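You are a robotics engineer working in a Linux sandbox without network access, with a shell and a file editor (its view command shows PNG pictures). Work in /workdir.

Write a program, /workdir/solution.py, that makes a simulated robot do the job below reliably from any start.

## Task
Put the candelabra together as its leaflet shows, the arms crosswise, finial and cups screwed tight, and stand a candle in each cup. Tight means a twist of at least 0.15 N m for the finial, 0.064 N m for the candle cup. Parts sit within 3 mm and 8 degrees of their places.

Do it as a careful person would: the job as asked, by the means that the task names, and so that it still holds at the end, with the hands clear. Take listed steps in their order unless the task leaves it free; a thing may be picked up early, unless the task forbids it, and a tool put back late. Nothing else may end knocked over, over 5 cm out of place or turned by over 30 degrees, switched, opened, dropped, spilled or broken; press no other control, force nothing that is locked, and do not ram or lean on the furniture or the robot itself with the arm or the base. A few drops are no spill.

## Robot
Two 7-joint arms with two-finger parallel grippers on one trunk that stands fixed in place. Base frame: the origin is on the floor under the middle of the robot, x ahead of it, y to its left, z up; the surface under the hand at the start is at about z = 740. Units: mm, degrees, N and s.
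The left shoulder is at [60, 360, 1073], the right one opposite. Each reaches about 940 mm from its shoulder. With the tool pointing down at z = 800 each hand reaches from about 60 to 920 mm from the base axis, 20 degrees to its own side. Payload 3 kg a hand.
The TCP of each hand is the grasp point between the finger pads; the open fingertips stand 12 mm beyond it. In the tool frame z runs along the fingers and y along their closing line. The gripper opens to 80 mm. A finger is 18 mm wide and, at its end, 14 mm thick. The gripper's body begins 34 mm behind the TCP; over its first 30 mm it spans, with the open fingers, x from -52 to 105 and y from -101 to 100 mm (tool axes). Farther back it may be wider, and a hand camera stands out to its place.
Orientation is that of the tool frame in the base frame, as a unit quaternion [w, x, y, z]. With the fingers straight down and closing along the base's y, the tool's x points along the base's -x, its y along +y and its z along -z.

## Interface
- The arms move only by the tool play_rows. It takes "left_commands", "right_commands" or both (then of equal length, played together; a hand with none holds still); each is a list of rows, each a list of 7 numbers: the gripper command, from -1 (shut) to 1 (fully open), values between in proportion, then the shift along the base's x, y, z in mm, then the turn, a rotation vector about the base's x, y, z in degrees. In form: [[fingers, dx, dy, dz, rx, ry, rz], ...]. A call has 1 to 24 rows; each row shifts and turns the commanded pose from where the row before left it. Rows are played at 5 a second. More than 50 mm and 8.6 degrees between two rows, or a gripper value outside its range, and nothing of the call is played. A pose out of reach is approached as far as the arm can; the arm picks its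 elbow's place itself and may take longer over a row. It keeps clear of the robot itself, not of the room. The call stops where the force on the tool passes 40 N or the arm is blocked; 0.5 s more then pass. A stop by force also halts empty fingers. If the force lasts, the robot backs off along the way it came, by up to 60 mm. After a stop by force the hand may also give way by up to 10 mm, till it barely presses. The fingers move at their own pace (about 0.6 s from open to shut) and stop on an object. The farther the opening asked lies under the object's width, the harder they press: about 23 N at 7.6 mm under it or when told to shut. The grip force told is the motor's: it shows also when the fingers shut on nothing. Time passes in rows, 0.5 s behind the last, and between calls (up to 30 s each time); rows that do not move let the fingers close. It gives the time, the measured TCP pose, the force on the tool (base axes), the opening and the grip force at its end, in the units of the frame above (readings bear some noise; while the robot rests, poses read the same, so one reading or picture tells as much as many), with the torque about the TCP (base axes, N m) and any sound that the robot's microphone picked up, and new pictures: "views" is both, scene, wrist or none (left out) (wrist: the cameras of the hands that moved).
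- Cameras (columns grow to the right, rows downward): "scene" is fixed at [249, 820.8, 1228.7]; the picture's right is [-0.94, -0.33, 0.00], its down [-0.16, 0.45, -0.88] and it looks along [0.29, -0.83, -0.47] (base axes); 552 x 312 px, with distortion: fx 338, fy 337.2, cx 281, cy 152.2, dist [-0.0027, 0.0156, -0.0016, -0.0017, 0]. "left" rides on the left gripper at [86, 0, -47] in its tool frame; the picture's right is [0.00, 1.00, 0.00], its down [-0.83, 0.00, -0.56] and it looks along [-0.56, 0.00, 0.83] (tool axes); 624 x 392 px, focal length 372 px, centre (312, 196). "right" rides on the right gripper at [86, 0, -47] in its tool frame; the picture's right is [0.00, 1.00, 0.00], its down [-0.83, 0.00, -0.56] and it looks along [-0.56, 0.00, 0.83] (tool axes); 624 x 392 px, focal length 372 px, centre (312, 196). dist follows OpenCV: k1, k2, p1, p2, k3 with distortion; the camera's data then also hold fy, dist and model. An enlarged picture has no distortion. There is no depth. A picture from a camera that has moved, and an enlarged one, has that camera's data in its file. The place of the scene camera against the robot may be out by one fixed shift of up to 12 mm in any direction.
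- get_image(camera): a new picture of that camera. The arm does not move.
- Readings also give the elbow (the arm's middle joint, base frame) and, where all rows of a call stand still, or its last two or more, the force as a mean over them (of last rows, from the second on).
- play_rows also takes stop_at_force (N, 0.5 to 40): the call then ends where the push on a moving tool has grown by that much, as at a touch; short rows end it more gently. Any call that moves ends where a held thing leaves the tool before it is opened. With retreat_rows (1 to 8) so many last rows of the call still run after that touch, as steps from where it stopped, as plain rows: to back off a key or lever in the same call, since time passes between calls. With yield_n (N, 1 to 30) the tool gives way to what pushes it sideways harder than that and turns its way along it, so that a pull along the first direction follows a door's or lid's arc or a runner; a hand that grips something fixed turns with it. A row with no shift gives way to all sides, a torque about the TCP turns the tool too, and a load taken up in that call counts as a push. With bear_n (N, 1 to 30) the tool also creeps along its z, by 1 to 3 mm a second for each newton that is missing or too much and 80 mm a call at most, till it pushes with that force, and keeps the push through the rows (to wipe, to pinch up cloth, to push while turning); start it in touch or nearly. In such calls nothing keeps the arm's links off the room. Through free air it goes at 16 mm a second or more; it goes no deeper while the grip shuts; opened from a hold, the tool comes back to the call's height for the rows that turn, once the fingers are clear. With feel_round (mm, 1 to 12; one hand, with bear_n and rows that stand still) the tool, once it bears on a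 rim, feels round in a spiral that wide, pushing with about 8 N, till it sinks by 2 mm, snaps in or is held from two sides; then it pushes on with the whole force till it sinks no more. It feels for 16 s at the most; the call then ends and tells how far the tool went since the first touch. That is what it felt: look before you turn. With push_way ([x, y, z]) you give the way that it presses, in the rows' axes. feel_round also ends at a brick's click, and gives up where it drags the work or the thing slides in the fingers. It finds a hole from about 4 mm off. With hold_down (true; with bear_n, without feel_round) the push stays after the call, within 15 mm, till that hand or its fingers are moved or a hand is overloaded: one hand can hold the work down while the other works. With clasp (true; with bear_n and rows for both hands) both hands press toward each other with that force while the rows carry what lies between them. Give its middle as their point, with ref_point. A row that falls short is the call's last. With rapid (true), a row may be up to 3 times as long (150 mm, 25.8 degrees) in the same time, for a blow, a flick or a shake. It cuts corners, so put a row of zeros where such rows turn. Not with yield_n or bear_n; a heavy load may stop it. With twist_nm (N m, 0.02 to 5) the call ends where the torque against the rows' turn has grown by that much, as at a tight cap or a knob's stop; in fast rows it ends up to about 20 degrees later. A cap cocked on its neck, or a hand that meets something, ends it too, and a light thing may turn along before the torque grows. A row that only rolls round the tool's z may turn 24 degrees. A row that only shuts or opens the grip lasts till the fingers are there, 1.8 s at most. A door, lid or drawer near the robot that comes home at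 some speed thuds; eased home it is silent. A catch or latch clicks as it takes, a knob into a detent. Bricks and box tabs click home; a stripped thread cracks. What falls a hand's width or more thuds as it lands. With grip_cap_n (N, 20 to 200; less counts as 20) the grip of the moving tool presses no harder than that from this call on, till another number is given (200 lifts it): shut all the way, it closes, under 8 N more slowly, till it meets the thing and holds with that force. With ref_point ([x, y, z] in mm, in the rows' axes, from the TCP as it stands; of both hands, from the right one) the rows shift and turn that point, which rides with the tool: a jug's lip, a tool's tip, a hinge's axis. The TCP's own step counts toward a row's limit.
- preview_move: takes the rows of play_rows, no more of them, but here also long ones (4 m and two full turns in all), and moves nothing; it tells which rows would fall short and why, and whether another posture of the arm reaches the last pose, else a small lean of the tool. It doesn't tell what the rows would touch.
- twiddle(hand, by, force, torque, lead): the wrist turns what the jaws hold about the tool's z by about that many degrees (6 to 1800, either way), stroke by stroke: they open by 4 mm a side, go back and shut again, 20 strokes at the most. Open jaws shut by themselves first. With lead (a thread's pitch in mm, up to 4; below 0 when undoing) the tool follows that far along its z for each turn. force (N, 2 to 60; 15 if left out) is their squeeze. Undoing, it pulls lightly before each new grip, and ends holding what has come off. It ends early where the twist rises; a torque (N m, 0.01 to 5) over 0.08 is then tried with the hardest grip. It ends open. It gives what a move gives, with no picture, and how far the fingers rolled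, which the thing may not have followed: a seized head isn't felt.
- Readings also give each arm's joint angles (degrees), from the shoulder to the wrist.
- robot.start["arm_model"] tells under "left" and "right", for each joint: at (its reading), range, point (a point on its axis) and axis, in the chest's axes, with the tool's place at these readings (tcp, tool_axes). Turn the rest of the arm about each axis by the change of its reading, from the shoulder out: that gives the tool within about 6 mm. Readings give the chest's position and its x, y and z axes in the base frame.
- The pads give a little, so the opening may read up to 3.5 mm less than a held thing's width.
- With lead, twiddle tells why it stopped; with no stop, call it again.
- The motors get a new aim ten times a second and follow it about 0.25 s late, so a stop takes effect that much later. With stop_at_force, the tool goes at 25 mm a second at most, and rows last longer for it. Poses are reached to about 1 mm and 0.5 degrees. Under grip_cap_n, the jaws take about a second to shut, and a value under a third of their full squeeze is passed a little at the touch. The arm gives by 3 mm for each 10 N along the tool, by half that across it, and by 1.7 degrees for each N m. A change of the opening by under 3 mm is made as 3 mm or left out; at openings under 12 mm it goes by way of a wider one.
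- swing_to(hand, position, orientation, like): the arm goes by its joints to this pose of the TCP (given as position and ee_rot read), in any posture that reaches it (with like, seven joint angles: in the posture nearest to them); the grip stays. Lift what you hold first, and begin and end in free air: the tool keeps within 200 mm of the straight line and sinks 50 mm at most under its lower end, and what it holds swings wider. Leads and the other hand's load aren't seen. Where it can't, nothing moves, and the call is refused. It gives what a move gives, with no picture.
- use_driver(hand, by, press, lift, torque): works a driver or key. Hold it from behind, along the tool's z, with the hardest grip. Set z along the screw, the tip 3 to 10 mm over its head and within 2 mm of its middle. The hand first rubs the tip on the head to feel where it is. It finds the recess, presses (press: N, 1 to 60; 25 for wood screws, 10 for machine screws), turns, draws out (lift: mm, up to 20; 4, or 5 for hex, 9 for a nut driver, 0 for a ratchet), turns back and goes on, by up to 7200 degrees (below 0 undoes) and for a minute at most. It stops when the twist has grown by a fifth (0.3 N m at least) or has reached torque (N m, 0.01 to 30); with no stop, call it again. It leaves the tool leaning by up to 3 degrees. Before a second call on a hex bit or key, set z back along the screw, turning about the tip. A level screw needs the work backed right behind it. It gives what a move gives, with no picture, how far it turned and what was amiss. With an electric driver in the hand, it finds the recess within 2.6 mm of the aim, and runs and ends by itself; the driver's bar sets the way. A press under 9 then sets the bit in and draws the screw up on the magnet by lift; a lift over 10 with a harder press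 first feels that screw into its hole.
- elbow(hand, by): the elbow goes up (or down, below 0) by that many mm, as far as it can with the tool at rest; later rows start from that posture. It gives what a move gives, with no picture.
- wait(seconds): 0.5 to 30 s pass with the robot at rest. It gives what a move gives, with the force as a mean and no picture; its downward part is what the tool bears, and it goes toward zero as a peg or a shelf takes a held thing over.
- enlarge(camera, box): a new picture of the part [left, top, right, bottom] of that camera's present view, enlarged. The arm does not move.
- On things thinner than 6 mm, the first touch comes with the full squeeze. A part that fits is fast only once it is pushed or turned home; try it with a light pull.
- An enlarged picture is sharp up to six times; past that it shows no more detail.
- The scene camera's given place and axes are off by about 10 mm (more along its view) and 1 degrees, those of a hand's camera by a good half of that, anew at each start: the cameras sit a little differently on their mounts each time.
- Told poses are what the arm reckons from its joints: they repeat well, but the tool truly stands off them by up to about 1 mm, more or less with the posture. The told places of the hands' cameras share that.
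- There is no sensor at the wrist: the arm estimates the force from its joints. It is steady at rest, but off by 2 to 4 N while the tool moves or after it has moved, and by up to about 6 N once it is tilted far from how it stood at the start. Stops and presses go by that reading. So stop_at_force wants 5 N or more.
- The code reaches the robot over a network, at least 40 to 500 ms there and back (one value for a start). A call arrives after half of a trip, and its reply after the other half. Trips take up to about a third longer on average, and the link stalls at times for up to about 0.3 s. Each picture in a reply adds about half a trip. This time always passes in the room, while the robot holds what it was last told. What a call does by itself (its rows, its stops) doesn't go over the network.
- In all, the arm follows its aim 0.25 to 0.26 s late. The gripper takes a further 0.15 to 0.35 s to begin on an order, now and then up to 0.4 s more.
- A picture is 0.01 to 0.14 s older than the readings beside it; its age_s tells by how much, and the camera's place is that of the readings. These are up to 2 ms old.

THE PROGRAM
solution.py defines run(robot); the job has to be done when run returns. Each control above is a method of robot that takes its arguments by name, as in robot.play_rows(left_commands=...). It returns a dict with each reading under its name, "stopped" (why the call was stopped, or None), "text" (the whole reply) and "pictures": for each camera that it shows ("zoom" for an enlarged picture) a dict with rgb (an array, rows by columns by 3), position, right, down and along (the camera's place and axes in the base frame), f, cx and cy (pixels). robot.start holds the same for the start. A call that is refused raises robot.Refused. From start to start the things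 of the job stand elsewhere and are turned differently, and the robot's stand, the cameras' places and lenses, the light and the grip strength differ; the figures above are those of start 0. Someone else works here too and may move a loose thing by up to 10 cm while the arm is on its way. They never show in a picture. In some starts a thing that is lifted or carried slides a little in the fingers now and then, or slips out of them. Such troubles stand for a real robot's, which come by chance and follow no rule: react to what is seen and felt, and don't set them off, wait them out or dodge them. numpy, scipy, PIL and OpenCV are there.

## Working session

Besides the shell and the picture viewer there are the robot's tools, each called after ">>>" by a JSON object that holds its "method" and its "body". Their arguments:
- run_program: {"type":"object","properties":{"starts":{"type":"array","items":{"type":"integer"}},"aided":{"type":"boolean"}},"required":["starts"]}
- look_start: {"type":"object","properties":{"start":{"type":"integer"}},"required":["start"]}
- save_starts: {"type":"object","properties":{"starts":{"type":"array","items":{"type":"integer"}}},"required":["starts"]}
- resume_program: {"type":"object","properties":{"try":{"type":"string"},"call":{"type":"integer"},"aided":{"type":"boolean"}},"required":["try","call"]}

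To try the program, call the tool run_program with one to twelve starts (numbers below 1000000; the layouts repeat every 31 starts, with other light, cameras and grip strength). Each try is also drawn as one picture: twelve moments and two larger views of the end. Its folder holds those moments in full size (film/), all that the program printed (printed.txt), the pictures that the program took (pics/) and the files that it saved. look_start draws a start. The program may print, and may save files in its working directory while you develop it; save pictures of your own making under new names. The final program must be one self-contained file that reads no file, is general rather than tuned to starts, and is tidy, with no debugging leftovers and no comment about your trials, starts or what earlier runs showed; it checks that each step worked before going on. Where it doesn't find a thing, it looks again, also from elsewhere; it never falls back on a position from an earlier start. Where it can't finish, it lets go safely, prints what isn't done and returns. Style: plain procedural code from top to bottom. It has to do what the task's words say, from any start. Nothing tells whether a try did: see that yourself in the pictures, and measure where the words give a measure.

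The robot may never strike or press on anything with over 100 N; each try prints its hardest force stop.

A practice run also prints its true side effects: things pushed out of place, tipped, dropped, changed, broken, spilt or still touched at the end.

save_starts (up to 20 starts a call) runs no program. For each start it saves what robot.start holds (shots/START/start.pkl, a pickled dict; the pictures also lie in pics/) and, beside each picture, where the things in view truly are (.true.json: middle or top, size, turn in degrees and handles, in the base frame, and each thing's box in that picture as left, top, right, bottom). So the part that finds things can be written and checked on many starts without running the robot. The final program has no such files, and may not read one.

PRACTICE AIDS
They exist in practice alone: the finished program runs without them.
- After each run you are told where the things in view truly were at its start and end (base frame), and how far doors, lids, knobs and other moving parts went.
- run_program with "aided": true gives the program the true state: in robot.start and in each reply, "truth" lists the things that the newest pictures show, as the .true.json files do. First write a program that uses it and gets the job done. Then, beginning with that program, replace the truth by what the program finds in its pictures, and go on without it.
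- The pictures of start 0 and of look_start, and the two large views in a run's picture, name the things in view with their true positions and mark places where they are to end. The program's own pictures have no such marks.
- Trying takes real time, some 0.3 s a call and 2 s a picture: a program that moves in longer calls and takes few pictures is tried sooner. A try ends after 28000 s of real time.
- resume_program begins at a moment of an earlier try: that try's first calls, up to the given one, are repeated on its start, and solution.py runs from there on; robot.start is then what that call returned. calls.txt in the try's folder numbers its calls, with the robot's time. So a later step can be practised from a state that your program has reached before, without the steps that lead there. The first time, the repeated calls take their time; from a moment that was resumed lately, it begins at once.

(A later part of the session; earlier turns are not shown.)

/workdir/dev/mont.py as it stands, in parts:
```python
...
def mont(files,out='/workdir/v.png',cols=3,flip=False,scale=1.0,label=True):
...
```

```bash
cd /workdir; cat src/c_fit.py src/d_arm.py; cat dev/vis.py dev/e8.py dev/mont.py lay.py
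```

```text
# ---------------------------------------------------------------- fitting shapes to pictures

def project(view, camera, points):
    local = apply(inverse(camera), points)
    return view["f"] * local[..., :2] / np.maximum(local[..., 2:], 1.0) + view["centre"]


def ground_point(view, pixel, z):
    """Where the ray through a pixel meets the height z."""
    camera = camera_pose(view)
    ray = camera[:3, :3] @ np.append((np.asarray(pixel, float) - view["centre"]) / view["f"], 1.0)
    return camera[:3, 3] + ray * (z - camera[2, 3]) / min(ray[2], -1e-3)


def draw(view, pieces, pose, mask=None):
    """Paints the silhouette of a shape into a mask of the picture's size."""
    if mask is None:
        mask = np.zeros(view["rgb"].shape[:2], np.uint8)
    camera = inverse(pose) @ camera_pose(view)
    for piece in pieces:
        if np.min((piece - camera[:3, 3]) @ camera[:3, 2]) > 8:
            hull = cv2.convexHull(np.rint(project(view, camera, piece) * 16).astype(np.int32))
            cv2.fillConvexPoly(mask, hull, 1, shift=4)
    return mask


def outline(view, camera, pieces, count):
    """About count points on a shape's silhouette, with their outward normals in the picture.

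    The camera's pose and the points are in the shape's own frame.
    """
    starts, ends, hulls = [], [], []
    for piece in pieces:
        if np.min((piece - camera[:3, 3]) @ camera[:3, 2]) > 8:
            flat = project(view, camera, piece)
            order = cv2.convexHull(flat.astype(np.float32), returnPoints=False)[:, 0]
            starts.append(piece[order])
            ends.append(piece[np.roll(order, -1)])
            hulls.append(flat[order])
    if not hulls:
        return np.zeros((0, 3)), np.zeros((0, 2))
    starts, ends = np.vstack(starts), np.vstack(ends)
    sides = project(view, camera, ends) - project(view, camera, starts)
    lengths = np.linalg.norm(sides, axis=1) + 1e-9
    run = np.cumsum(lengths)
    spacing = max(1.0, run[-1] / count)
    marks = np.arange(spacing / 2, run[-1], spacing)
    side = np.searchsorted(run, marks)
    share = 1 - (run[side] - marks) / lengths[side]
    points = starts[side] + (ends[side] - starts[side]) * share[:, None]
    normals = sides[side][:, ::-1] * [1, -1] / lengths[side, None]
    beyond = project(view, camera, points) + 0.6 * normals
    free = np.ones(len(points), bool)
    for hull in hulls if len(hulls) > 1 else ():
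        outward = (np.roll(hull, -1, 0) - hull)[:, ::-1] * [1, -1]
        free &= (beyond @ outward.T - np.sum(hull * outward, 1)).max(1) > 0
    return points[free], normals[free]


def sample(image, pixels):
    pixels = pixels.astype(np.float32)
    return cv2.remap(image, pixels[..., 0], pixels[..., 1], cv2.INTER_LINEAR, borderMode=cv2.BORDER_REPLICATE)


def find_edges(view, material, pixels, normals, reach):
    """Along each normal: how far off the best edge of that material lies, and how clear it is."""
    step = max(0.5, reach / 14)
    half = int(round(max(1.0, step) / step))
    side = 2 * half
    span = int(np.ceil(reach / step))
    offsets = np.arange(-span - side - 1, span + side + 2) * step
    line = pixels[:, None] + offsets[None, :, None] * normals[:, None]
    across = 0.8 * normals[:, None, ::-1] * [1, -1]
    colour = (sample(view["rgb"], line - across) + sample(view["rgb"], line + across)) / 2
    middle = np.arange(side, len(offsets) - side)
    inner, outer = colour[:, middle - side], colour[:, middle + side]
    slope = np.linalg.norm(colour[:, middle + half] - colour[:, middle - half], axis=2)
    light_in, light_out = inner.sum(2) + 25, outer.sum(2) + 25
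    if material == "brass":
        clear = (brassiness(inner) - brassiness(outer)) / 0.2
    elif material == "dark":
        clear = np.log(light_out / light_in) / 0.3
    else:
        clear = np.log(light_in / light_out) / 0.25
    clear = np.clip(clear, 0, 1)
    response = slope * clear * np.exp(-0.5 * (offsets[middle] / reach) ** 2)
    peak = (slope[:, 1:-1] >= slope[:, :-2]) & (slope[:, 1:-1] >= slope[:, 2:])
    best = np.argmax(response[:, 1:-1] * peak, 1) + 1
    row = np.arange(len(best))
    a, b, c = slope[row, best - 1], slope[row, best], slope[row, best + 1]
    fine = np.clip(0.5 * (a - c) / np.minimum(a - 2 * b + c, -1e-6), -0.5, 0.5)
    return offsets[middle[best]] + fine * step, clear[row, best] * peak[row, best - 1]


def brassiness(colour):
    return (colour[..., 0] - colour[..., 2]) / (colour[..., 0] + colour[..., 2] + 12.0)


def match_edges(view, kind, pose, reach, camera=None, hidden=None):
    """Outline points of a thing with normals, the pixels where its edges were found, and weights."""
    camera = inverse(pose) @ (camera_pose(view) if camera is None else camera)
    points, normals = outline(view, camera, SHAPE[kind], 70 + 50 * len(SHAPE[kind]))
    pixels = project(view, camera, points)
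    height, width = view["rgb"].shape[:2]
    shown = np.all((pixels > 2) & (pixels < [width - 3, height - 3]), 1)
    column, row = np.rint(pixels[shown]).astype(int).T
    shown[shown] = (view["hidden"] if hidden is None else hidden)[row, column] == 0
    points, normals, pixels = points[shown], normals[shown], pixels[shown]
    offsets = weights = np.zeros(0)
    if len(points):
        offsets, weights = find_edges(view, MATERIAL.get(kind, "brass"), pixels, normals, reach)
    return {"points": points, "normals": normals, "found": pixels + offsets[:, None] * normals,
            "offsets": offsets, "weights": weights, "shown": shown.mean() if len(shown) else 0.0}


def misfit(view, camera, pose, match):
    pixels = project(view, inverse(pose) @ camera, match["points"])
    return np.sum((pixels - match["found"]) * match["normals"], 1)


def nudged(pose, change, pivot):
    """The pose shifted by change[:3] and turned by change[3:] about a point of its own."""
    rotation = turn(change[3:]) @ pose[:3, :3]
    return make_pose(apply(pose, pivot) + change[:3] - rotation @ pivot, rotation)


def robust_solve(residuals, weights, slack, offset, scale):
    """The change that best removes the residuals, outliers aside; offset + change is held to slack."""
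    free = np.flatnonzero(slack > 0)
    base = residuals(np.zeros(len(slack)))
    slopes = np.stack([(residuals(0.01 * np.eye(len(slack))[i]) - base) / 0.01 for i in free], 1)
    step = np.zeros(len(free))
    for _ in range(6):
        trust = weights / (1 + ((base + slopes @ step) / scale) ** 2) ** 2
        normal = slopes.T @ (slopes * trust[:, None]) + np.diag(slack[free] ** -2.0)
        step = -np.linalg.solve(normal, slopes.T @ (trust * base) + offset[free] / slack[free] ** 2)
    change = np.zeros(len(slack))
    change[free] = step
    return change


def fit(views, kind, pose, slack, reach=6.0):
    """Fits a thing's pose to the edges in the views.

    slack tells how far it may shift along and turn about the base's x, y and z (0: not at all).
    Returns the pose, the share of its visible outline that lies on edges, and the share visible.
    """
    slack, total = np.asarray(slack, float), np.zeros(6)
    pivot = np.vstack(SHAPE[kind]).mean(0)
    cameras = [camera_pose(view) for view in views]
    reaches = [reach * 0.6 ** i for i in range(9) if reach * 0.6 ** i > 2.0] + [2.0, 2.0]
    for reach in reaches:
        matches = [match_edges(view, kind, pose, reach) for view in views]
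        weights = np.concatenate([match["weights"] for match in matches])
        if weights.sum() < 5:
            return pose, 0.0, max(match["shown"] for match in matches)

        def residuals(change):
            moved = nudged(pose, change, pivot)
            return np.concatenate([misfit(v, c, moved, m) for v, c, m in zip(views, cameras, matches)])

        change = robust_solve(residuals, weights, slack, total, 0.6 * reach)
        errors = residuals(change)
        pose, total = nudged(pose, change, pivot), total + change
    support = np.mean((np.abs(errors) < 1.2) & (weights > 0.4))
    return pose, float(support), max(match["shown"] for match in matches)


# ---------------------------------------------------------------- moving the arms

SHOULDER = {"left": np.array([60.0, 360.0, 1073.0]), "right": np.array([60.0, -360.0, 1073.0])}
WRIST_MIDDLE = {"left": -45.0, "right": 45.0}
WRIST_RANGE = 164.0
UPPER_ARM, FOREARM = 326.6, 392.8
PARK = {"left": make_pose([350, 400, 1080], tool_axes(0)), "right": make_pose([350, -370, 1080], tool_axes(0))}

state = {}


def note(reply):
    state["reply"] = reply
    return reply


def reading(hand, name):
    return state["reply"][f"{hand}_{name}"]


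def measured(hand):
    w, x, y, z = reading(hand, "ee_rot")
    return make_pose(reading(hand, "position"), Rotation.from_quat([x, y, z, w]).as_matrix())


def unit(vectors):
    return vectors / np.maximum(np.linalg.norm(vectors, axis=-1, keepdims=True), 1e-9)


def posture(hand, poses):
    """The elbow-up posture for each tool pose: reach used, last joint's angle, wrist centre and axis."""
    along = poses[:, :3, 2]
    flange = poses[:, :3, 3] - 207 * along
    radial = unit((flange - SHOULDER[hand]) * [1, 1, 0])
    lead = radial + 0.3 * UP * np.sum(along * radial, 1, keepdims=True)
    for _ in range(5):
        offset = unit(lead - along * np.sum(lead * along, 1, keepdims=True))
        wrist = flange - 88 * offset
        reach = np.linalg.norm(wrist - SHOULDER[hand], axis=1)
        line = (wrist - SHOULDER[hand]) / reach[:, None]
        above = unit(UP - line * line[:, 2:])
        bend = np.arccos(np.clip((reach ** 2 + FOREARM ** 2 - UPPER_ARM ** 2) / (2 * reach * FOREARM), -1, 1))
        dip = (bend + np.radians(12.1 - 25.0))[:, None]
        lead = line * np.cos(dip) - above * np.sin(dip)
    last = np.degrees(np.arctan2(-np.sum(offset * poses[:, :3, 1], 1), -np.sum(offset * poses[:, :3, 0], 1)))
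    return reach, wrap(last - WRIST_MIDDLE[hand]), wrist, np.cross(offset, along)


def tool_angles(hand, pose):
    """Yaw, pitch and roll of a tool pose, the yaw on the side that the last joint allows."""
    yaw, pitch, roll = Rotation.from_matrix(pose[:3, :3] @ np.diag([-1.0, 1.0, -1.0])).as_euler("ZYX", degrees=True)
    middle = heading(pose[:3, 3] - SHOULDER[hand]) + WRIST_MIDDLE[hand]
    return np.array([middle + wrap(yaw - middle), -pitch, roll])


def between(hand, start, goal, mm=30.0, degrees=7.5):
    """Poses from start (left out) to goal, setting off and arriving gently."""
    first, last = tool_angles(hand, start), tool_angles(hand, goal)
    size = max(np.linalg.norm(goal[:3, 3] - start[:3, 3]) / mm, np.abs(last - first).sum() / degrees)
    if size <= 1:
        return [goal]
    speeds = np.ones(int(np.ceil(size)) + 1)
    speeds[[0, -1]] = 0.5
    return [make_pose(start[:3, 3] + (goal[:3, 3] - start[:3, 3]) * share, tool_axes(*first + (last - first) * share))
            for share in np.cumsum(speeds) / speeds.sum()]


def rows_for(hand, start, poses):
    fingers = state["opening"][hand] / 40 - 1
    return [[float(v) for v in (fingers, *(b[:3, 3] - a[:3, 3]), *turn_vector(b[:3, :3] @ a[:3, :3].T))]
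            for a, b in zip([start] + poses, poses)]


def play(hand, poses, **options):
    """Moves the tool through the poses. Returns why it was stopped, or None."""
    for first in range(0, len(poses), 24):
        part = poses[first:first + 24]
        rows = rows_for(hand, state["aim"][hand], part)
        reply = note(state["robot"].play_rows(**{f"{hand}_commands": rows}, **options))
        if reply["stopped"] or "out of reach" in reply["text"]:
            state["aim"][hand] = measured(hand)
            return reply["stopped"] or "out of reach"
        state["aim"][hand] = part[-1]
    return None

import sys,json,glob,os
src=''.join(open(f'/workdir/src/{n}.py').read() for n in ('a_head','b_shapes','c_fit'))
exec(src)
MATERIAL={'foot':'dark','bead':'dark','candle':'wax'}
MOUNT={'left':np.eye(4),'right':np.eye(4)}
def camera_pose(view): return view['told']@MOUNT[view['hand']]
def load(f,hand):
    d=json.load(open(f+'.json')); rgb=cv2.imread(f+'.png')[...,::-1].astype('f4')
    R=np.array([d['right'],d['down'],d['along']]).T; u,_,vt=np.linalg.svd(R)
    return dict(rgb=np.ascontiguousarray(rgb),told=make_pose(d['position'],u@vt),f=d['f'],centre=np.array([d['cx'],d['cy']])-0.5,hand=hand,hidden=np.zeros(rgb.shape[:2],np.uint8),name=f)
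def overlay(view,items,k=1):
    im=cv2.resize(view['rgb'][...,::-1].clip(0,255).astype('u1'),None,fx=k,fy=k,interpolation=cv2.INTER_CUBIC)
    for kind,pose in items:
        cam=inverse(pose)@camera_pose(view)
        p,n=outline(view,cam,SHAPE[kind],150*len(SHAPE[kind]))
        for u,v in (project(view,cam,p)+0.5)*k-0.5:
            if 0<=u<im.shape[1]-1 and 0<=v<im.shape[0]-1: im[int(round(v)),int(round(u))]=(255,0,255)
    return im
def run(robot):
    state.update(robot=robot,reply=robot.start,opening={'left':80,'right':80})
    state['aim']={h:measured(h) for h in HANDS}
    def go(h,*ps,**kw):
        L=[];a=state['aim'][h]
        for p in ps: L+=between(h,a,p,45,8);a=p
        s=play(h,L+[a]*3,**kw)
        if s: print('STOP',s)
    for h in HANDS:
        a=state['aim'][h].copy();a[2,3]=1080
        go(h,a,PARK[h])
    for h,s in(('left',1),('right',-1)):
        for x,y,yaw in((360,350,0),(640,330,0),(620,250,-90),(640,60,0),(360,40,0)):
            P=make_pose([x,s*y,1080],tool_axes(s*yaw))
            go(h,P,views='wrist')
            if h=='left':print(np.round(measured(h)[:3,3]-P[:3,3],1),reading(h,'joint angles'),[np.round(v[0],0) for v in posture(h,P[None])[:2]])
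        go(h,PARK[h])
import sys,cv2,numpy as np
def mont(files,out='/workdir/v.png',cols=3,flip=False,scale=1.0,label=True):
    ims=[]
    for f in files:
        i=cv2.imread(f) if isinstance(f,str) else f
        if flip:i=i[::-1,::-1].copy()
        if scale!=1:i=cv2.resize(i,None,fx=scale,fy=scale,interpolation=cv2.INTER_AREA if scale<1 else cv2.INTER_CUBIC)
        if label and isinstance(f,str):cv2.putText(i,f.split('/')[-1][:-4],(4,14),0,0.5,(255,255,0),1)
        ims.append(i)
    H=max(i.shape[0] for i in ims);W=max(i.shape[1] for i in ims)
    ims=[cv2.copyMakeBorder(i,0,H-i.shape[0],0,W-i.shape[1],0) for i in ims]
    while len(ims)%cols:ims.append(ims[0]*0)
    cv2.imwrite(out,np.vstack([np.hstack(ims[i:i+cols]) for i in range(0,len(ims),cols)]))
if __name__=='__main__':
    import argparse
    a=argparse.ArgumentParser();a.add_argument('f',nargs='+');a.add_argument('-c',type=int,default=3);a.add_argument('-r',action='store_true');a.add_argument('-s',type=float,default=1)
    a=a.parse_args();mont(a.f,cols=a.c,flip=a.r,scale=a.s)
import json,glob,pickle,numpy as np,cv2
def things(s):
    th={}
    for c in ['scene','left','right']:
        for t in json.load(open(f'shots/{s}/pics/000_{c}.true.json'))['things']:
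            th[(t['name'],tuple(t['centre']))]=t
    return list(th.values())
if __name__=='__main__':
    col={'bell cover':(0,140,255),'black bead':(0,0,0),'candelabra foot':(120,120,120),'candle cup':(0,200,200),'collar':(255,0,255),'finial':(0,0,255),'long arm':(255,0,0),'short arm':(255,150,0),'votive candle':(0,200,0),'candelabra leaflet':(200,200,200)}
    tiles=[]
    R={}
    for s in list(range(34))+[62,0]:
        im=np.full((230,330,3),255,np.uint8)
        def P(x,y): return (int(165-y/4),int(230-(x-200)/4))
        for t in things(s):
            x,y,z=t['centre']
            R.setdefault(t['name'],[]).append((x,y,z,*t['size'],t['tilt']))
            if 'arm' in t['name'] or 'leaf' in t['name'] or 'finial' in t['name']:
                a=np.radians(t['yaw']);L=t['size'][0]/2;W=t['size'][1]/2
                if 'finial' in t['name']:L=25
                u=np.array([np.cos(a),np.sin(a)]);v=np.array([-u[1],u[0]])
                pts=np.array([P(*(np.array([x,y])+u*L*i+v*W*j)) for i,j in[(1,1),(1,-1),(-1,-1),(-1,1)]])
                cv2.polylines(im,[pts],True,col[t['name']],1)
            else: cv2.circle(im,P(x,y),int(t['size'][0]/8),col[t['name']],-1)
        cv2.putText(im,str(s),(5,15),0,0.5,(0,0,0)); cv2.rectangle(im,(0,0),(329,229),(0,0,0))
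        tiles.append(im)
    cv2.imwrite('lay.png',np.vstack([np.hstack(tiles[i:i+6]) for i in range(0,36,6)]))
    for k,v in R.items():
        v=np.array(v);print(k,len(v),v.min(0),v.max(0))
```

```bash
cd /workdir; cat dev/cal0.py dev/lib0.py; ls runs/011_start1/pics; python3 dev/mont.py -r -c 3 runs/011_start1/pics/0{01,02,03,04,05,06,07,08,09,10}_*.png runs/011_start1/pics/000_left.png runs/011_start1/pics/000_scene.png
```

```text
from vis import *
from mont import mont
import pickle
D='/workdir/runs/005_start0/'
L='bell_s fin_t fin_s fin_e short_s short_t long_t bead_s collar_s cup_t'.split();Rr='foot_s post_t cup_s candle_s long_s'.split()
V=[load(D+n+'_full','left') for n in L]+[load(D+n+'_full','right') for n in Rr]+[load(D+'pics/000_left','left'),load(D+'pics/000_right','right')]
for v in V: v['hidden'][310:,80:210]=1;v['hidden'][310:,440:590]=1
def P(x,y,a=0): return make_pose([x,y,740],turn([0,0,a]))
T=[['foot',P(473,-125,38)],['post',P(473,-125,38)],['bell cover',P(663,113)],['long arm',P(793,25,-80)],['bead',P(414,169)],['short arm',P(490,376,-131)],['collar',P(911,216)],
 ['cup',P(600,27)],['cup',P(568,-259)],['cup',P(425,-412)],['cup',P(767,-146)],['candle',P(700,-264)],['candle',P(646,-329)],['candle',P(707,-431)],['candle',P(642,-516)],
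 ['finial',make_pose(np.array([629,307,753.3])-24.5*way(196),turn([0,0,196])@turn([0,90,0]))]]
def bundle(V,T,reaches):
  for reach in reaches:
    M=[(v,i,match_edges(v,k,p,reach)) for v in V for i,(k,p) in enumerate(T)]
    M=[m for m in M if len(m[2]['points'])>10]
    def un(x):
        mo={h:MOUNT[h]@make_pose(x[6*j:6*j+3],turn(x[6*j+3:6*j+6])) for j,h in enumerate(HANDS)}
        return mo,[nudged(p,np.array([x[12+3*i],x[13+3*i],0,0,0,x[14+3*i]]),np.zeros(3)) for i,(k,p) in enumerate(T)]
    def res(x):
        mo,ps=un(x)
        return np.concatenate([misfit(v,v['told']@mo[v['hand']],ps[i],m) for v,i,m in M])
    w=np.concatenate([m[2]['weights'] for m in M])
    sl=np.array([5,5,5,1,1,1]*2+sum([[0.3,0.3,0.3 if k in('post','long arm','short arm','finial') else 0] for k,p in T],[]))
    x=robust_solve(res,w,sl,np.zeros(len(sl)),0.6*reach)
    r=res(x);mo,ps=un(x);MOUNT.update(mo)
    for t,p in zip(T,ps):t[1]=p
    print(reach,len(r),np.median(np.abs(r[w>.4])).round(2),[(MOUNT[h][:3,3].round(2),turn_vector(MOUNT[h][:3,:3]).round(2)) for h in HANDS])
if __name__=='__main__':
    bundle(V,T,[14,10,7,5,3,2,2])
    for k,p in T: print(k,p[:3,3].round(1))
    pickle.dump((MOUNT,T),open('/workdir/dev/cal0.pkl','wb'))
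    Z=[load(D+n,'left') for n in 'bell_s fin_s short_s short_t bead_s collar_s'.split()]+[load(D+n,'right') for n in 'foot_s post_s post_t cup_s candle_s long_s'.split()]
    mont([overlay(v,T) for v in Z],flip=True)
import numpy as np, cv2, pickle, json
from scipy.spatial.transform import Rotation as Rot
S={}
def upd(r):
    S.update({k:v for k,v in r.items() if k not in('pictures',)})
    return r
def pose(h):
    q=S[h+'_ee_rot']
    return np.array(S[h+'_position'],float), Rot.from_quat([q[1],q[2],q[3],q[0]]).as_matrix()
def down(yaw=0,pitch=0):
    return Rot.from_euler('z',yaw,degrees=True).as_matrix()@Rot.from_euler('y',-pitch,degrees=True).as_matrix()@np.diag([-1.,1,-1])
G={'left':1.0,'right':1.0}
CMD={}
def move(robot,h,p,R=None,g=None,step=40,rstep=8,**kw):
    p0,R0=pose(h)
    if R is None:R=R0
    if g is not None:G[h]=g
    d=np.array(p,float)-p0; rv=np.degrees(Rot.from_matrix(R@R0.T).as_rotvec())
    n=int(max(1,np.ceil(np.linalg.norm(d)/step),np.ceil(np.linalg.norm(rv)/rstep)))
    rows=[[G[h],*(d/n),*(rv/n)]]*n
    rows=[[float(x) for x in r] for r in rows]
    for i in range(0,n,24):
        r=upd(robot.play_rows(**{h+'_commands':rows[i:i+24]},**kw))
        if r['stopped']: print('stopped',r['stopped']);break
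    return r
def save(name,pic):
    cv2.imwrite(name+'.png',pic['rgb'][...,::-1])
    json.dump({k:(np.asarray(v).tolist()) for k,v in pic.items() if k!='rgb'},open(name+'.json','w'))
def proj(pic,P):
    d=np.asarray(P,float)-pic['position']
    z=d@pic['along']
    return np.stack([pic['cx']+pic['f']*(d@pic['right'])/z,pic['cy']+pic['f']*(d@pic['down'])/z],-1)
def zoom(robot,h,pic,P,w):
    u,v=proj(pic,P); hh=w*392/624
    u=np.clip(u,w/2,624-w/2);v=np.clip(v,hh/2,392-hh/2)
    return robot.enlarge(camera=h,box=[int(u-w/2),int(v-hh/2),int(u+w/2),int(v+hh/2)])['pictures']['zoom']
def look_pose(target,dist,yaw,elev):
    # camera looks at target from dist with elevation elev (deg) heading yaw
    pitch=(90-elev)-34.3
    R=down(yaw,pitch)
    al=R@np.array([-0.5635,0,0.8261])
    c=np.array(target,float)-al*dist
    return c-R@np.array([86,0,-47.]),R
def brief(r,h):
    extra=[l for l in r['text'].split('\n') if not l.startswith(('left_','right_','chest','time_s','left joints','right joints'))]
    print('  t',r['time_s'],h,r[h+'_position'],'F',r[h+'_ft_force'],'T',r[h+'_ft_torque'],'w',r[h+'_grip_width'],r[h+'_gripper_force'],r['stopped'],extra)
def grip(robot,h,g,**kw):
    G[h]=g
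    r=upd(robot.play_rows(**{h+'_commands':[[g,0,0,0,0,0,0]]},**kw)); brief(r,h); return r
def W(w): return w/40-1
def shot(robot,h,name,T,dist,yaw,elev,w,safe=1000):
    p,R=look_pose(T,dist,yaw,elev)
    p0,_=pose(h)
    if safe:
        r=move(robot,h,[p0[0],p0[1],max(p0[2],safe)])
        r=move(robot,h,[p[0],p[1],max(p[2],safe)],R)
    r=move(robot,h,p,R)
    r=upd(robot.wait(seconds=0.5))
    pic=robot.get_image(camera=h)['pictures'][h]
    print(name,p.round(),pose(h)[0])
    save(name+'_full',pic)
    if w: save(name,zoom(robot,h,pic,T,w))
    return pic
YAW={'left':0,'right':0}
def Rz(a): return Rot.from_euler('z',a,degrees=True).as_matrix()
def go(robot,h,p,yaw,pitch=0,g=None,**kw):
    # yaw unwrapped; goes in pieces
    p0,R0=pose(h)
    y0=YAW[h]; n=int(np.ceil(abs(yaw-y0)/150)) or 1
    for i in range(1,n+1):
        r=move(robot,h,p0+(np.array(p)-p0)*i/n,down(y0+(yaw-y0)*i/n,pitch),g=g,**kw)
    YAW[h]=yaw
    return r
def tr(robot,name=None,cam='scene'):
    T=robot.get_image(camera=cam)['truth']
    return [t for t in T if name is None or t['name']==name]
def showtr(robot,name,cam):
    print('  TRUTH',[(t['centre'],t['yaw'],t['tilt'],t['foot_top_z']) for t in tr(robot,name,cam)])
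000_left.json
000_left.png
000_right.json
000_right.png
000_scene.json
000_scene.png
004_left.json
004_left.png
005_left.json
005_left.png
006_left.json
006_left.png
008_left.json
008_left.png
009_left.json
009_left.png
012_right.json
012_right.png
013_right.json
013_right.png
015_right.json
015_right.png
016_right.json
016_right.png
018_right.json
018_right.png[ WARN:0@0.012] global loadsave.cpp:275 findDecoder imread_('runs/011_start1/pics/001_*.png'): can't open/read file: check file path/integrity
Traceback (most recent call last):
  File "/workdir/dev/mont.py", line 17, in <module>
    a=a.parse_args();mont(a.f,cols=a.c,flip=a.r,scale=a.s)
                     ~~~~^^^^^^^^^^^^^^^^^^^^^^^^^^^^^^^^^
  File "/workdir/dev/mont.py", line 6, in mont
    if flip:i=i[::-1,::-1].copy()
              ~^^^^^^^^^^^
TypeError: 'NoneType' object is not subscriptable
```

View /workdir/v.png

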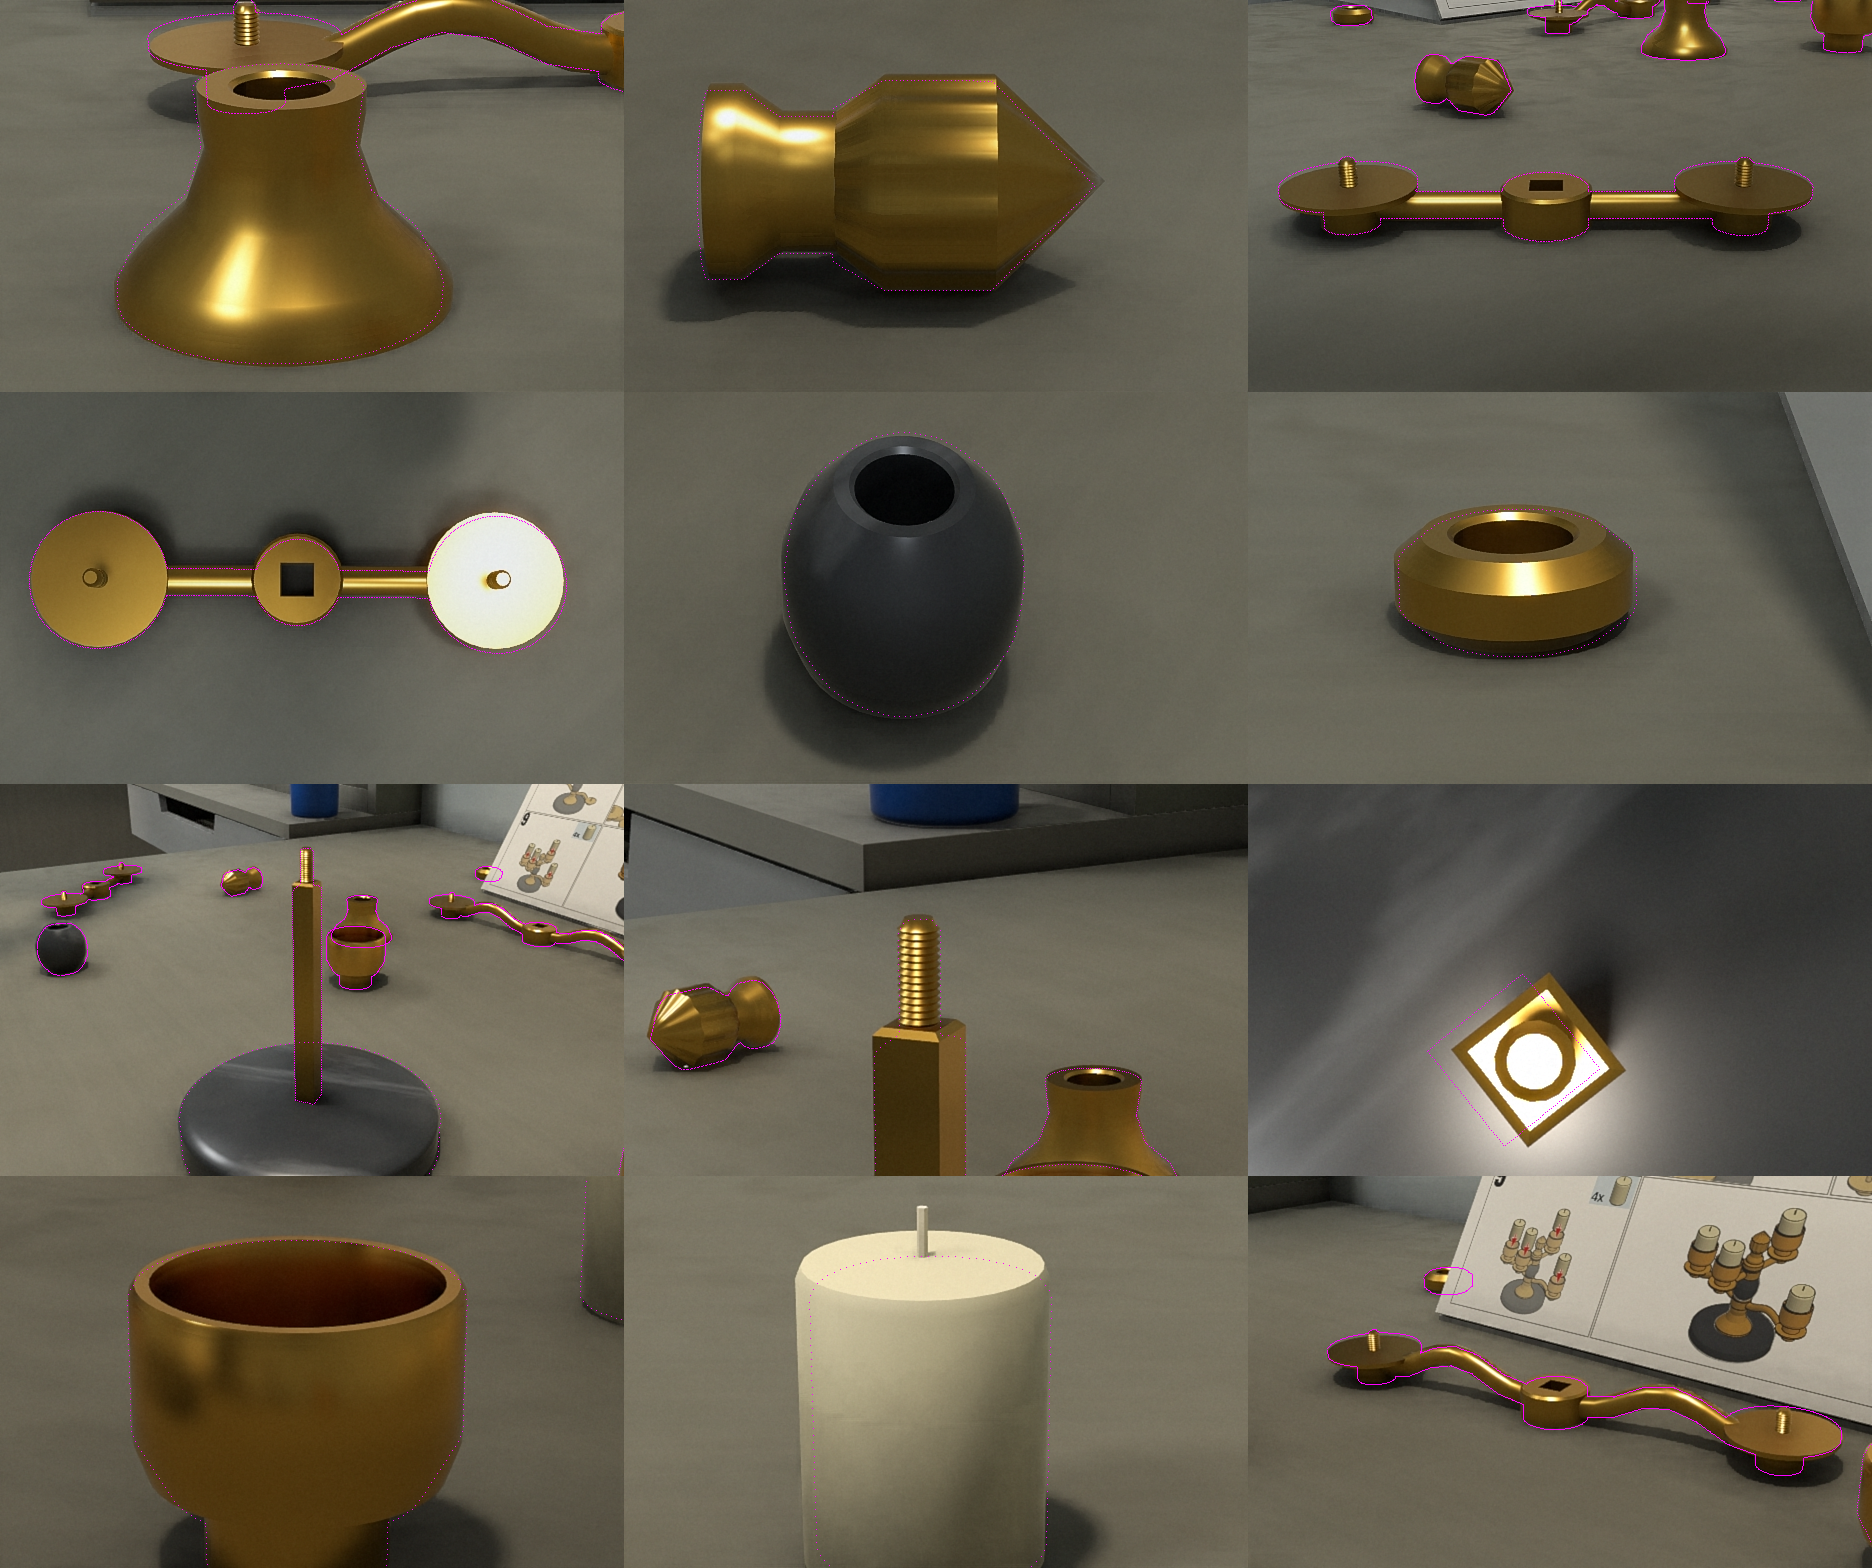

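```bash
cd /workdir; python3 dev/mont.py -r -c 3 runs/011_start1/pics/0[01][1-9]_[lr]*.png runs/011_start1/pics/000_left.png runs/011_start1/pics/000_right.png; cat tab.txt | head -40
```

```text
== 0 [406.8, 55.5, 1084.1] [459.7, -398.7, 1092.4] [ 249.   820.8 1228.7] 15
    bell cover [663.0, 113.0, 758.0] [54.0, 54.0, 36.0] -69.0 0 [740.0, 776.0] 
    black bead [414.0, 169.0, 758.0] [38.0, 38.0, 36.0] -18.0 0 [740.0, 776.0] 
    candelabra foot [473.0, -125.0, 813.0] [128.0, 128.0, 145.0] 38.0 0 [740.0, 885.0] 
    candle cup [425.0, -412.0, 759.0] [44.0, 44.0, 39.0] -144.0 0 [740.0, 779.0] 
    candle cup [568.0, -259.0, 759.0] [44.0, 44.0, 39.0] -1.0 0 [740.0, 779.0] 
    candle cup [600.0, 27.0, 759.0] [44.0, 44.0, 39.0] -20.0 0 [740.0, 779.0] 
    candle cup [767.0, -146.0, 759.0] [44.0, 44.0, 39.0] -3.0 0 [740.0, 779.0] 
    collar [911.0, 216.0, 746.0] [31.0, 31.0, 12.0] -116.0 0 [740.0, 752.0] 
    finial [629.0, 307.0, 753.0] [27.0, 27.0, 49.0] 16.0 90 [740.0, 767.0] 
    long arm [793.0, 25.0, 752.0] [244.0, 44.0, 24.0] -80.0 0 [740.0, 764.0] 
    short arm [490.0, 376.0, 751.0] [172.0, 44.0, 23.0] -131.0 0 [740.0, 763.0] 
    votive candle [642.0, -516.0, 763.0] [35.0, 35.0, 47.0] 11.0 0 [740.0, 787.0] 
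    votive candle [646.0, -329.0, 763.0] [35.0, 35.0, 47.0] 46.0 0 [740.0, 787.0] 
    votive candle [700.0, -264.0, 763.0] [35.0, 35.0, 47.0] -98.0 0 [740.0, 787.0] 
    votive candle [707.0, -431.0, 763.0] [35.0, 35.0, 47.0] 80.0 0 [740.0, 787.0] 
== 1 [547.4, 167.5, 1009.4] [517.5, -372.7, 1023.9] [ 306.1  889.7 1103.6] 16
    bell cover [415.0, 210.0, 758.0] [54.0, 54.0, 36.0] -14.0 0 [740.0, 776.0] 
    black bead [749.0, 428.0, 758.0] [38.0, 38.0, 36.0] 143.0 0 [740.0, 776.0] 
    candelabra foot [585.0, -59.0, 813.0] [128.0, 128.0, 145.0] -85.0 0 [740.0, 885.0] 
    candelabra leaflet [913.0, 63.0, 873.0] [420.0, 193.0, 265.0] -92.0 0 [740.0, 1005.0] 
    candle cup [609.0, -378.0, 759.0] [44.0, 44.0, 39.0] 122.0 0 [740.0, 779.0] 
    candle cup [645.0, -196.0, 759.0] [44.0, 44.0, 39.0] 77.0 0 [740.0, 779.0] 
    candle cup [733.0, -137.0, 759.0] [44.0, 44.0, 39.0] -128.0 0 [740.0, 779.0] 
    candle cup [791.0, -216.0, 759.0] [44.0, 44.0, 39.0] 38.0 0 [740.0, 779.0] 
    collar [724.0, -72.0, 746.0] [31.0, 31.0, 12.0] -10.0 0 [740.0, 752.0] 
    finial [624.0, 268.0, 753.0] [27.0, 27.0, 49.0] -56.0 90 [740.0, 767.0] 
    long arm [770.0, 230.0, 752.0] [244.0, 44.0, 24.0] -90.0 0 [740.0, 764.0] 
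    short arm [632.0, 178.0, 751.0] [172.0, 44.0, 23.0] 1.0 0 [740.0, 763.0] 
    votive candle [628.0, -263.0, 763.0] [35.0, 35.0, 47.0] -25.0 0 [740.0, 787.0] 
    votive candle [717.0, -479.0, 763.0] [35.0, 35.0, 47.0] -37.0 0 [740.0, 787.0] 
    votive candle [765.0, -362.0, 763.0] [35.0, 35.0, 47.0] 138.0 0 [740.0, 787.0] 
    votive candle [783.0, -497.0, 763.0] [35.0, 35.0, 47.0] 104.0 0 [740.0, 787.0] 
== 2 [624.2, 157.3, 1046.9] [471.1, -291.0, 1012.1] [  77.5 1102.1 1301.1] 16
    bell cover [715.0, -22.0, 758.0] [54.0, 54.0, 36.0] -119.0 0 [740.0, 776.0] 
    black bead [773.0, 359.0, 758.0] [38.0, 38.0, 36.0] 75.0 0 [740.0, 776.0] 
    candelabra foot [501.0, 171.0, 813.0] [128.0, 128.0, 145.0] -179.0 0 [740.0, 885.0] 
    candelabra leaflet [951.0, -58.0, 873.0] [420.0, 193.0, 265.0] -90.0 0 [740.0, 1005.0] 
    candle cup [570.0, -23.0, 759.0] [44.0, 44.0, 39.0] -74.0 0 [740.0, 779.0] 
    candle cup [586.0, -136.0, 759.0] [44.0, 44.0, 39.0] -5.0 0 [740.0, 779.0] 
```

View /workdir/v.png

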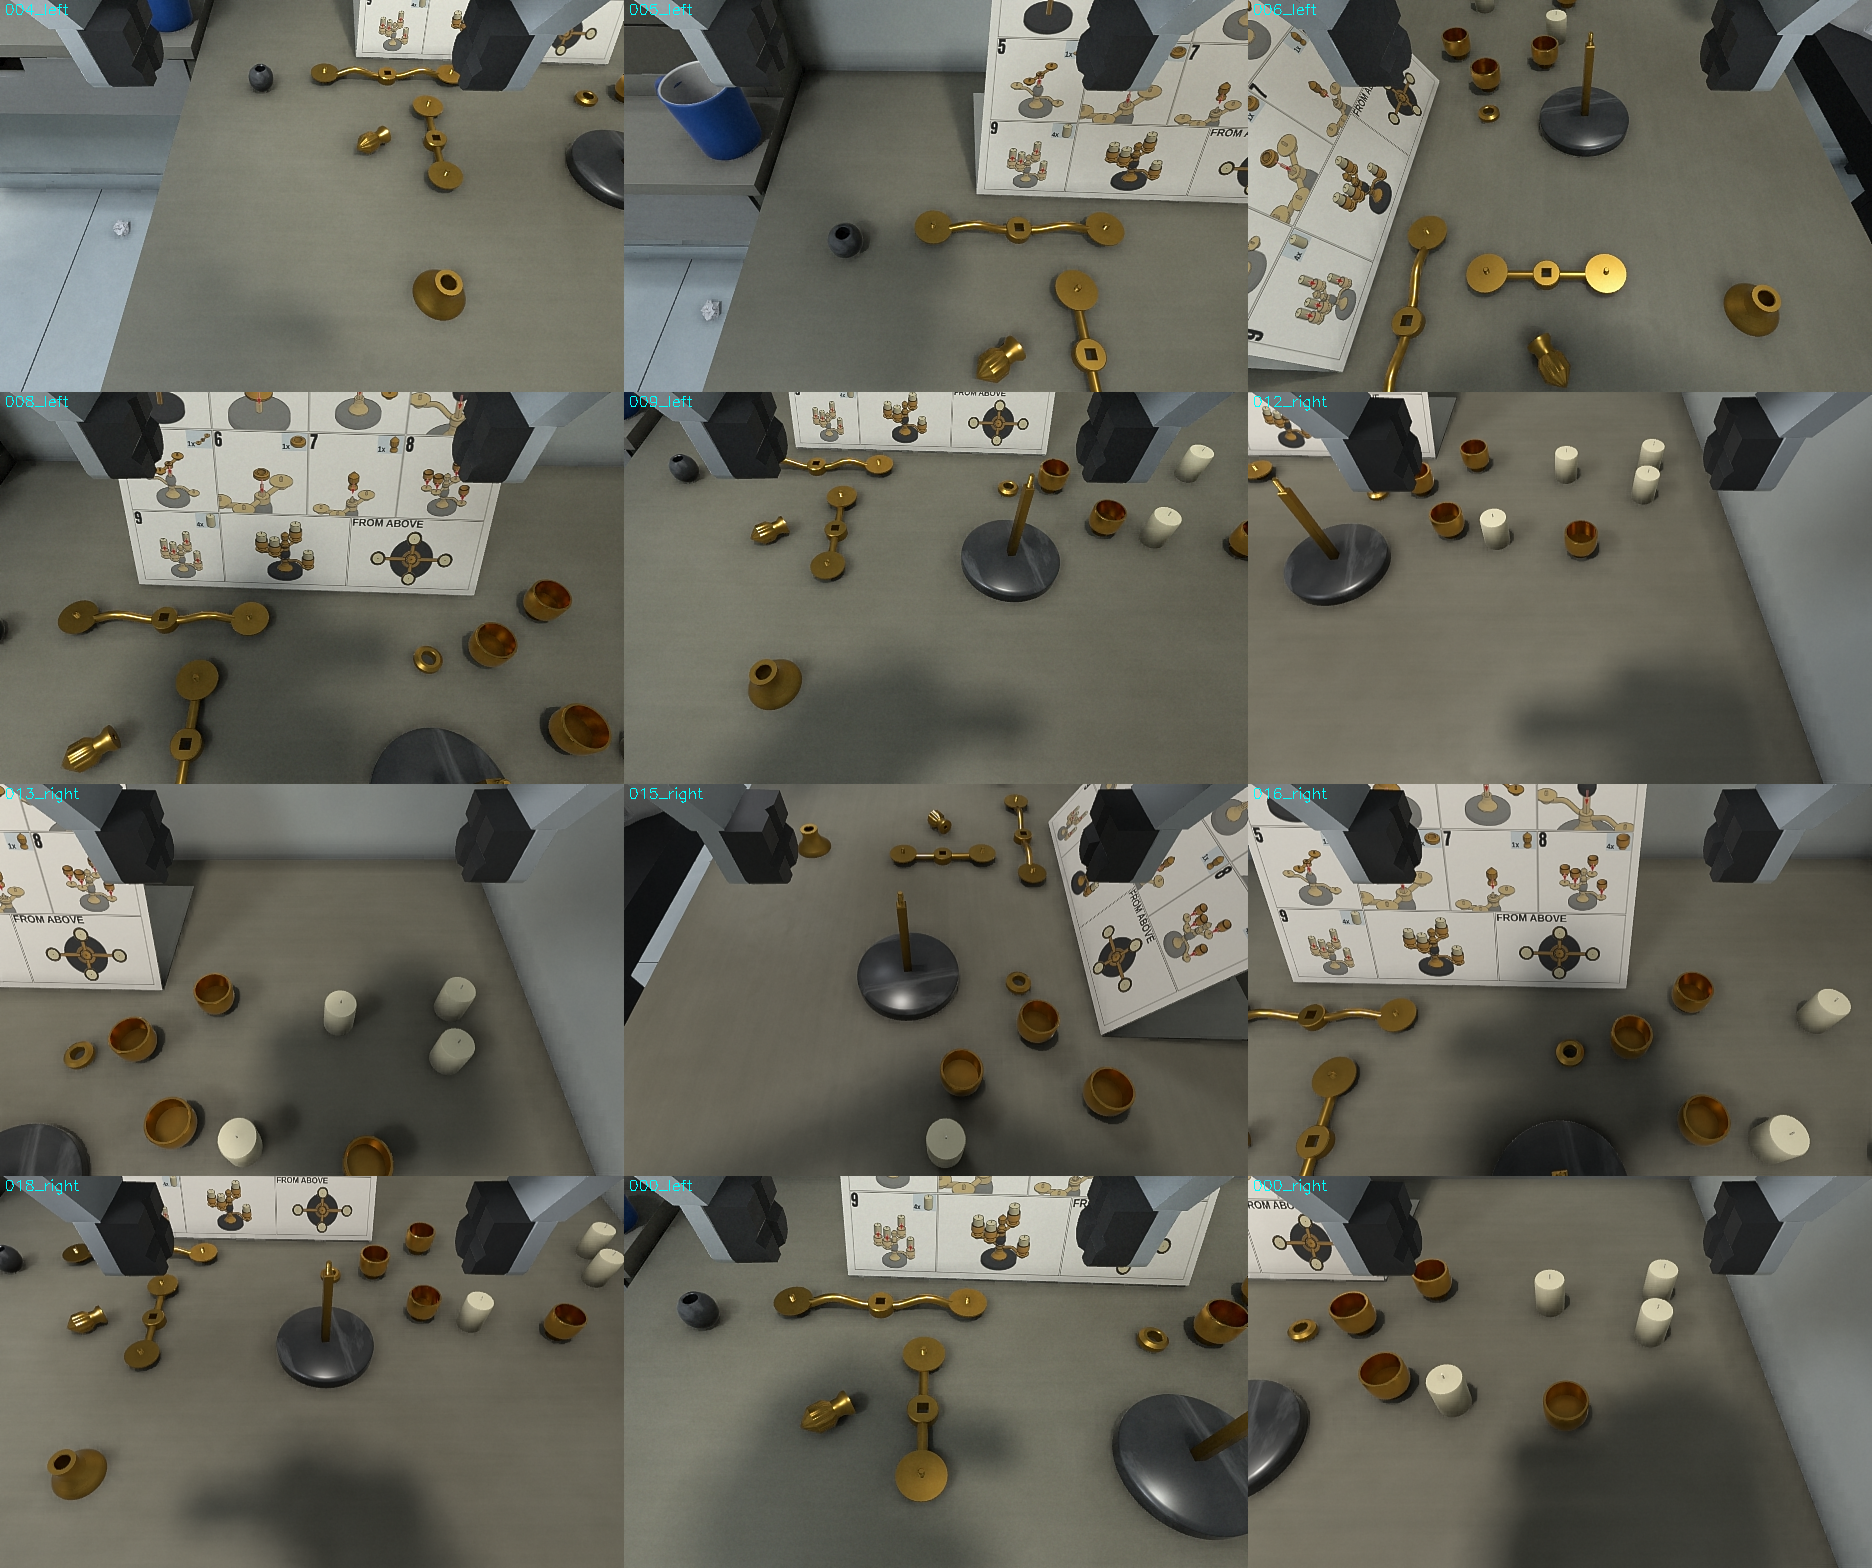

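```bash
cd /workdir; python3 - <<'E'
import sys; sys.path.insert(0,'dev')
from mont import mont
import glob
L=[]
for s in range(12):
    f=sorted(glob.glob(f'runs/011_start{s}/pics/0[01]*_[lr]*.png'))[2:]
    L+=[f[1],f[6],f[7]]
mont(L,cols=6,flip=True,scale=0.5)
E
```

```text
(no output)
```

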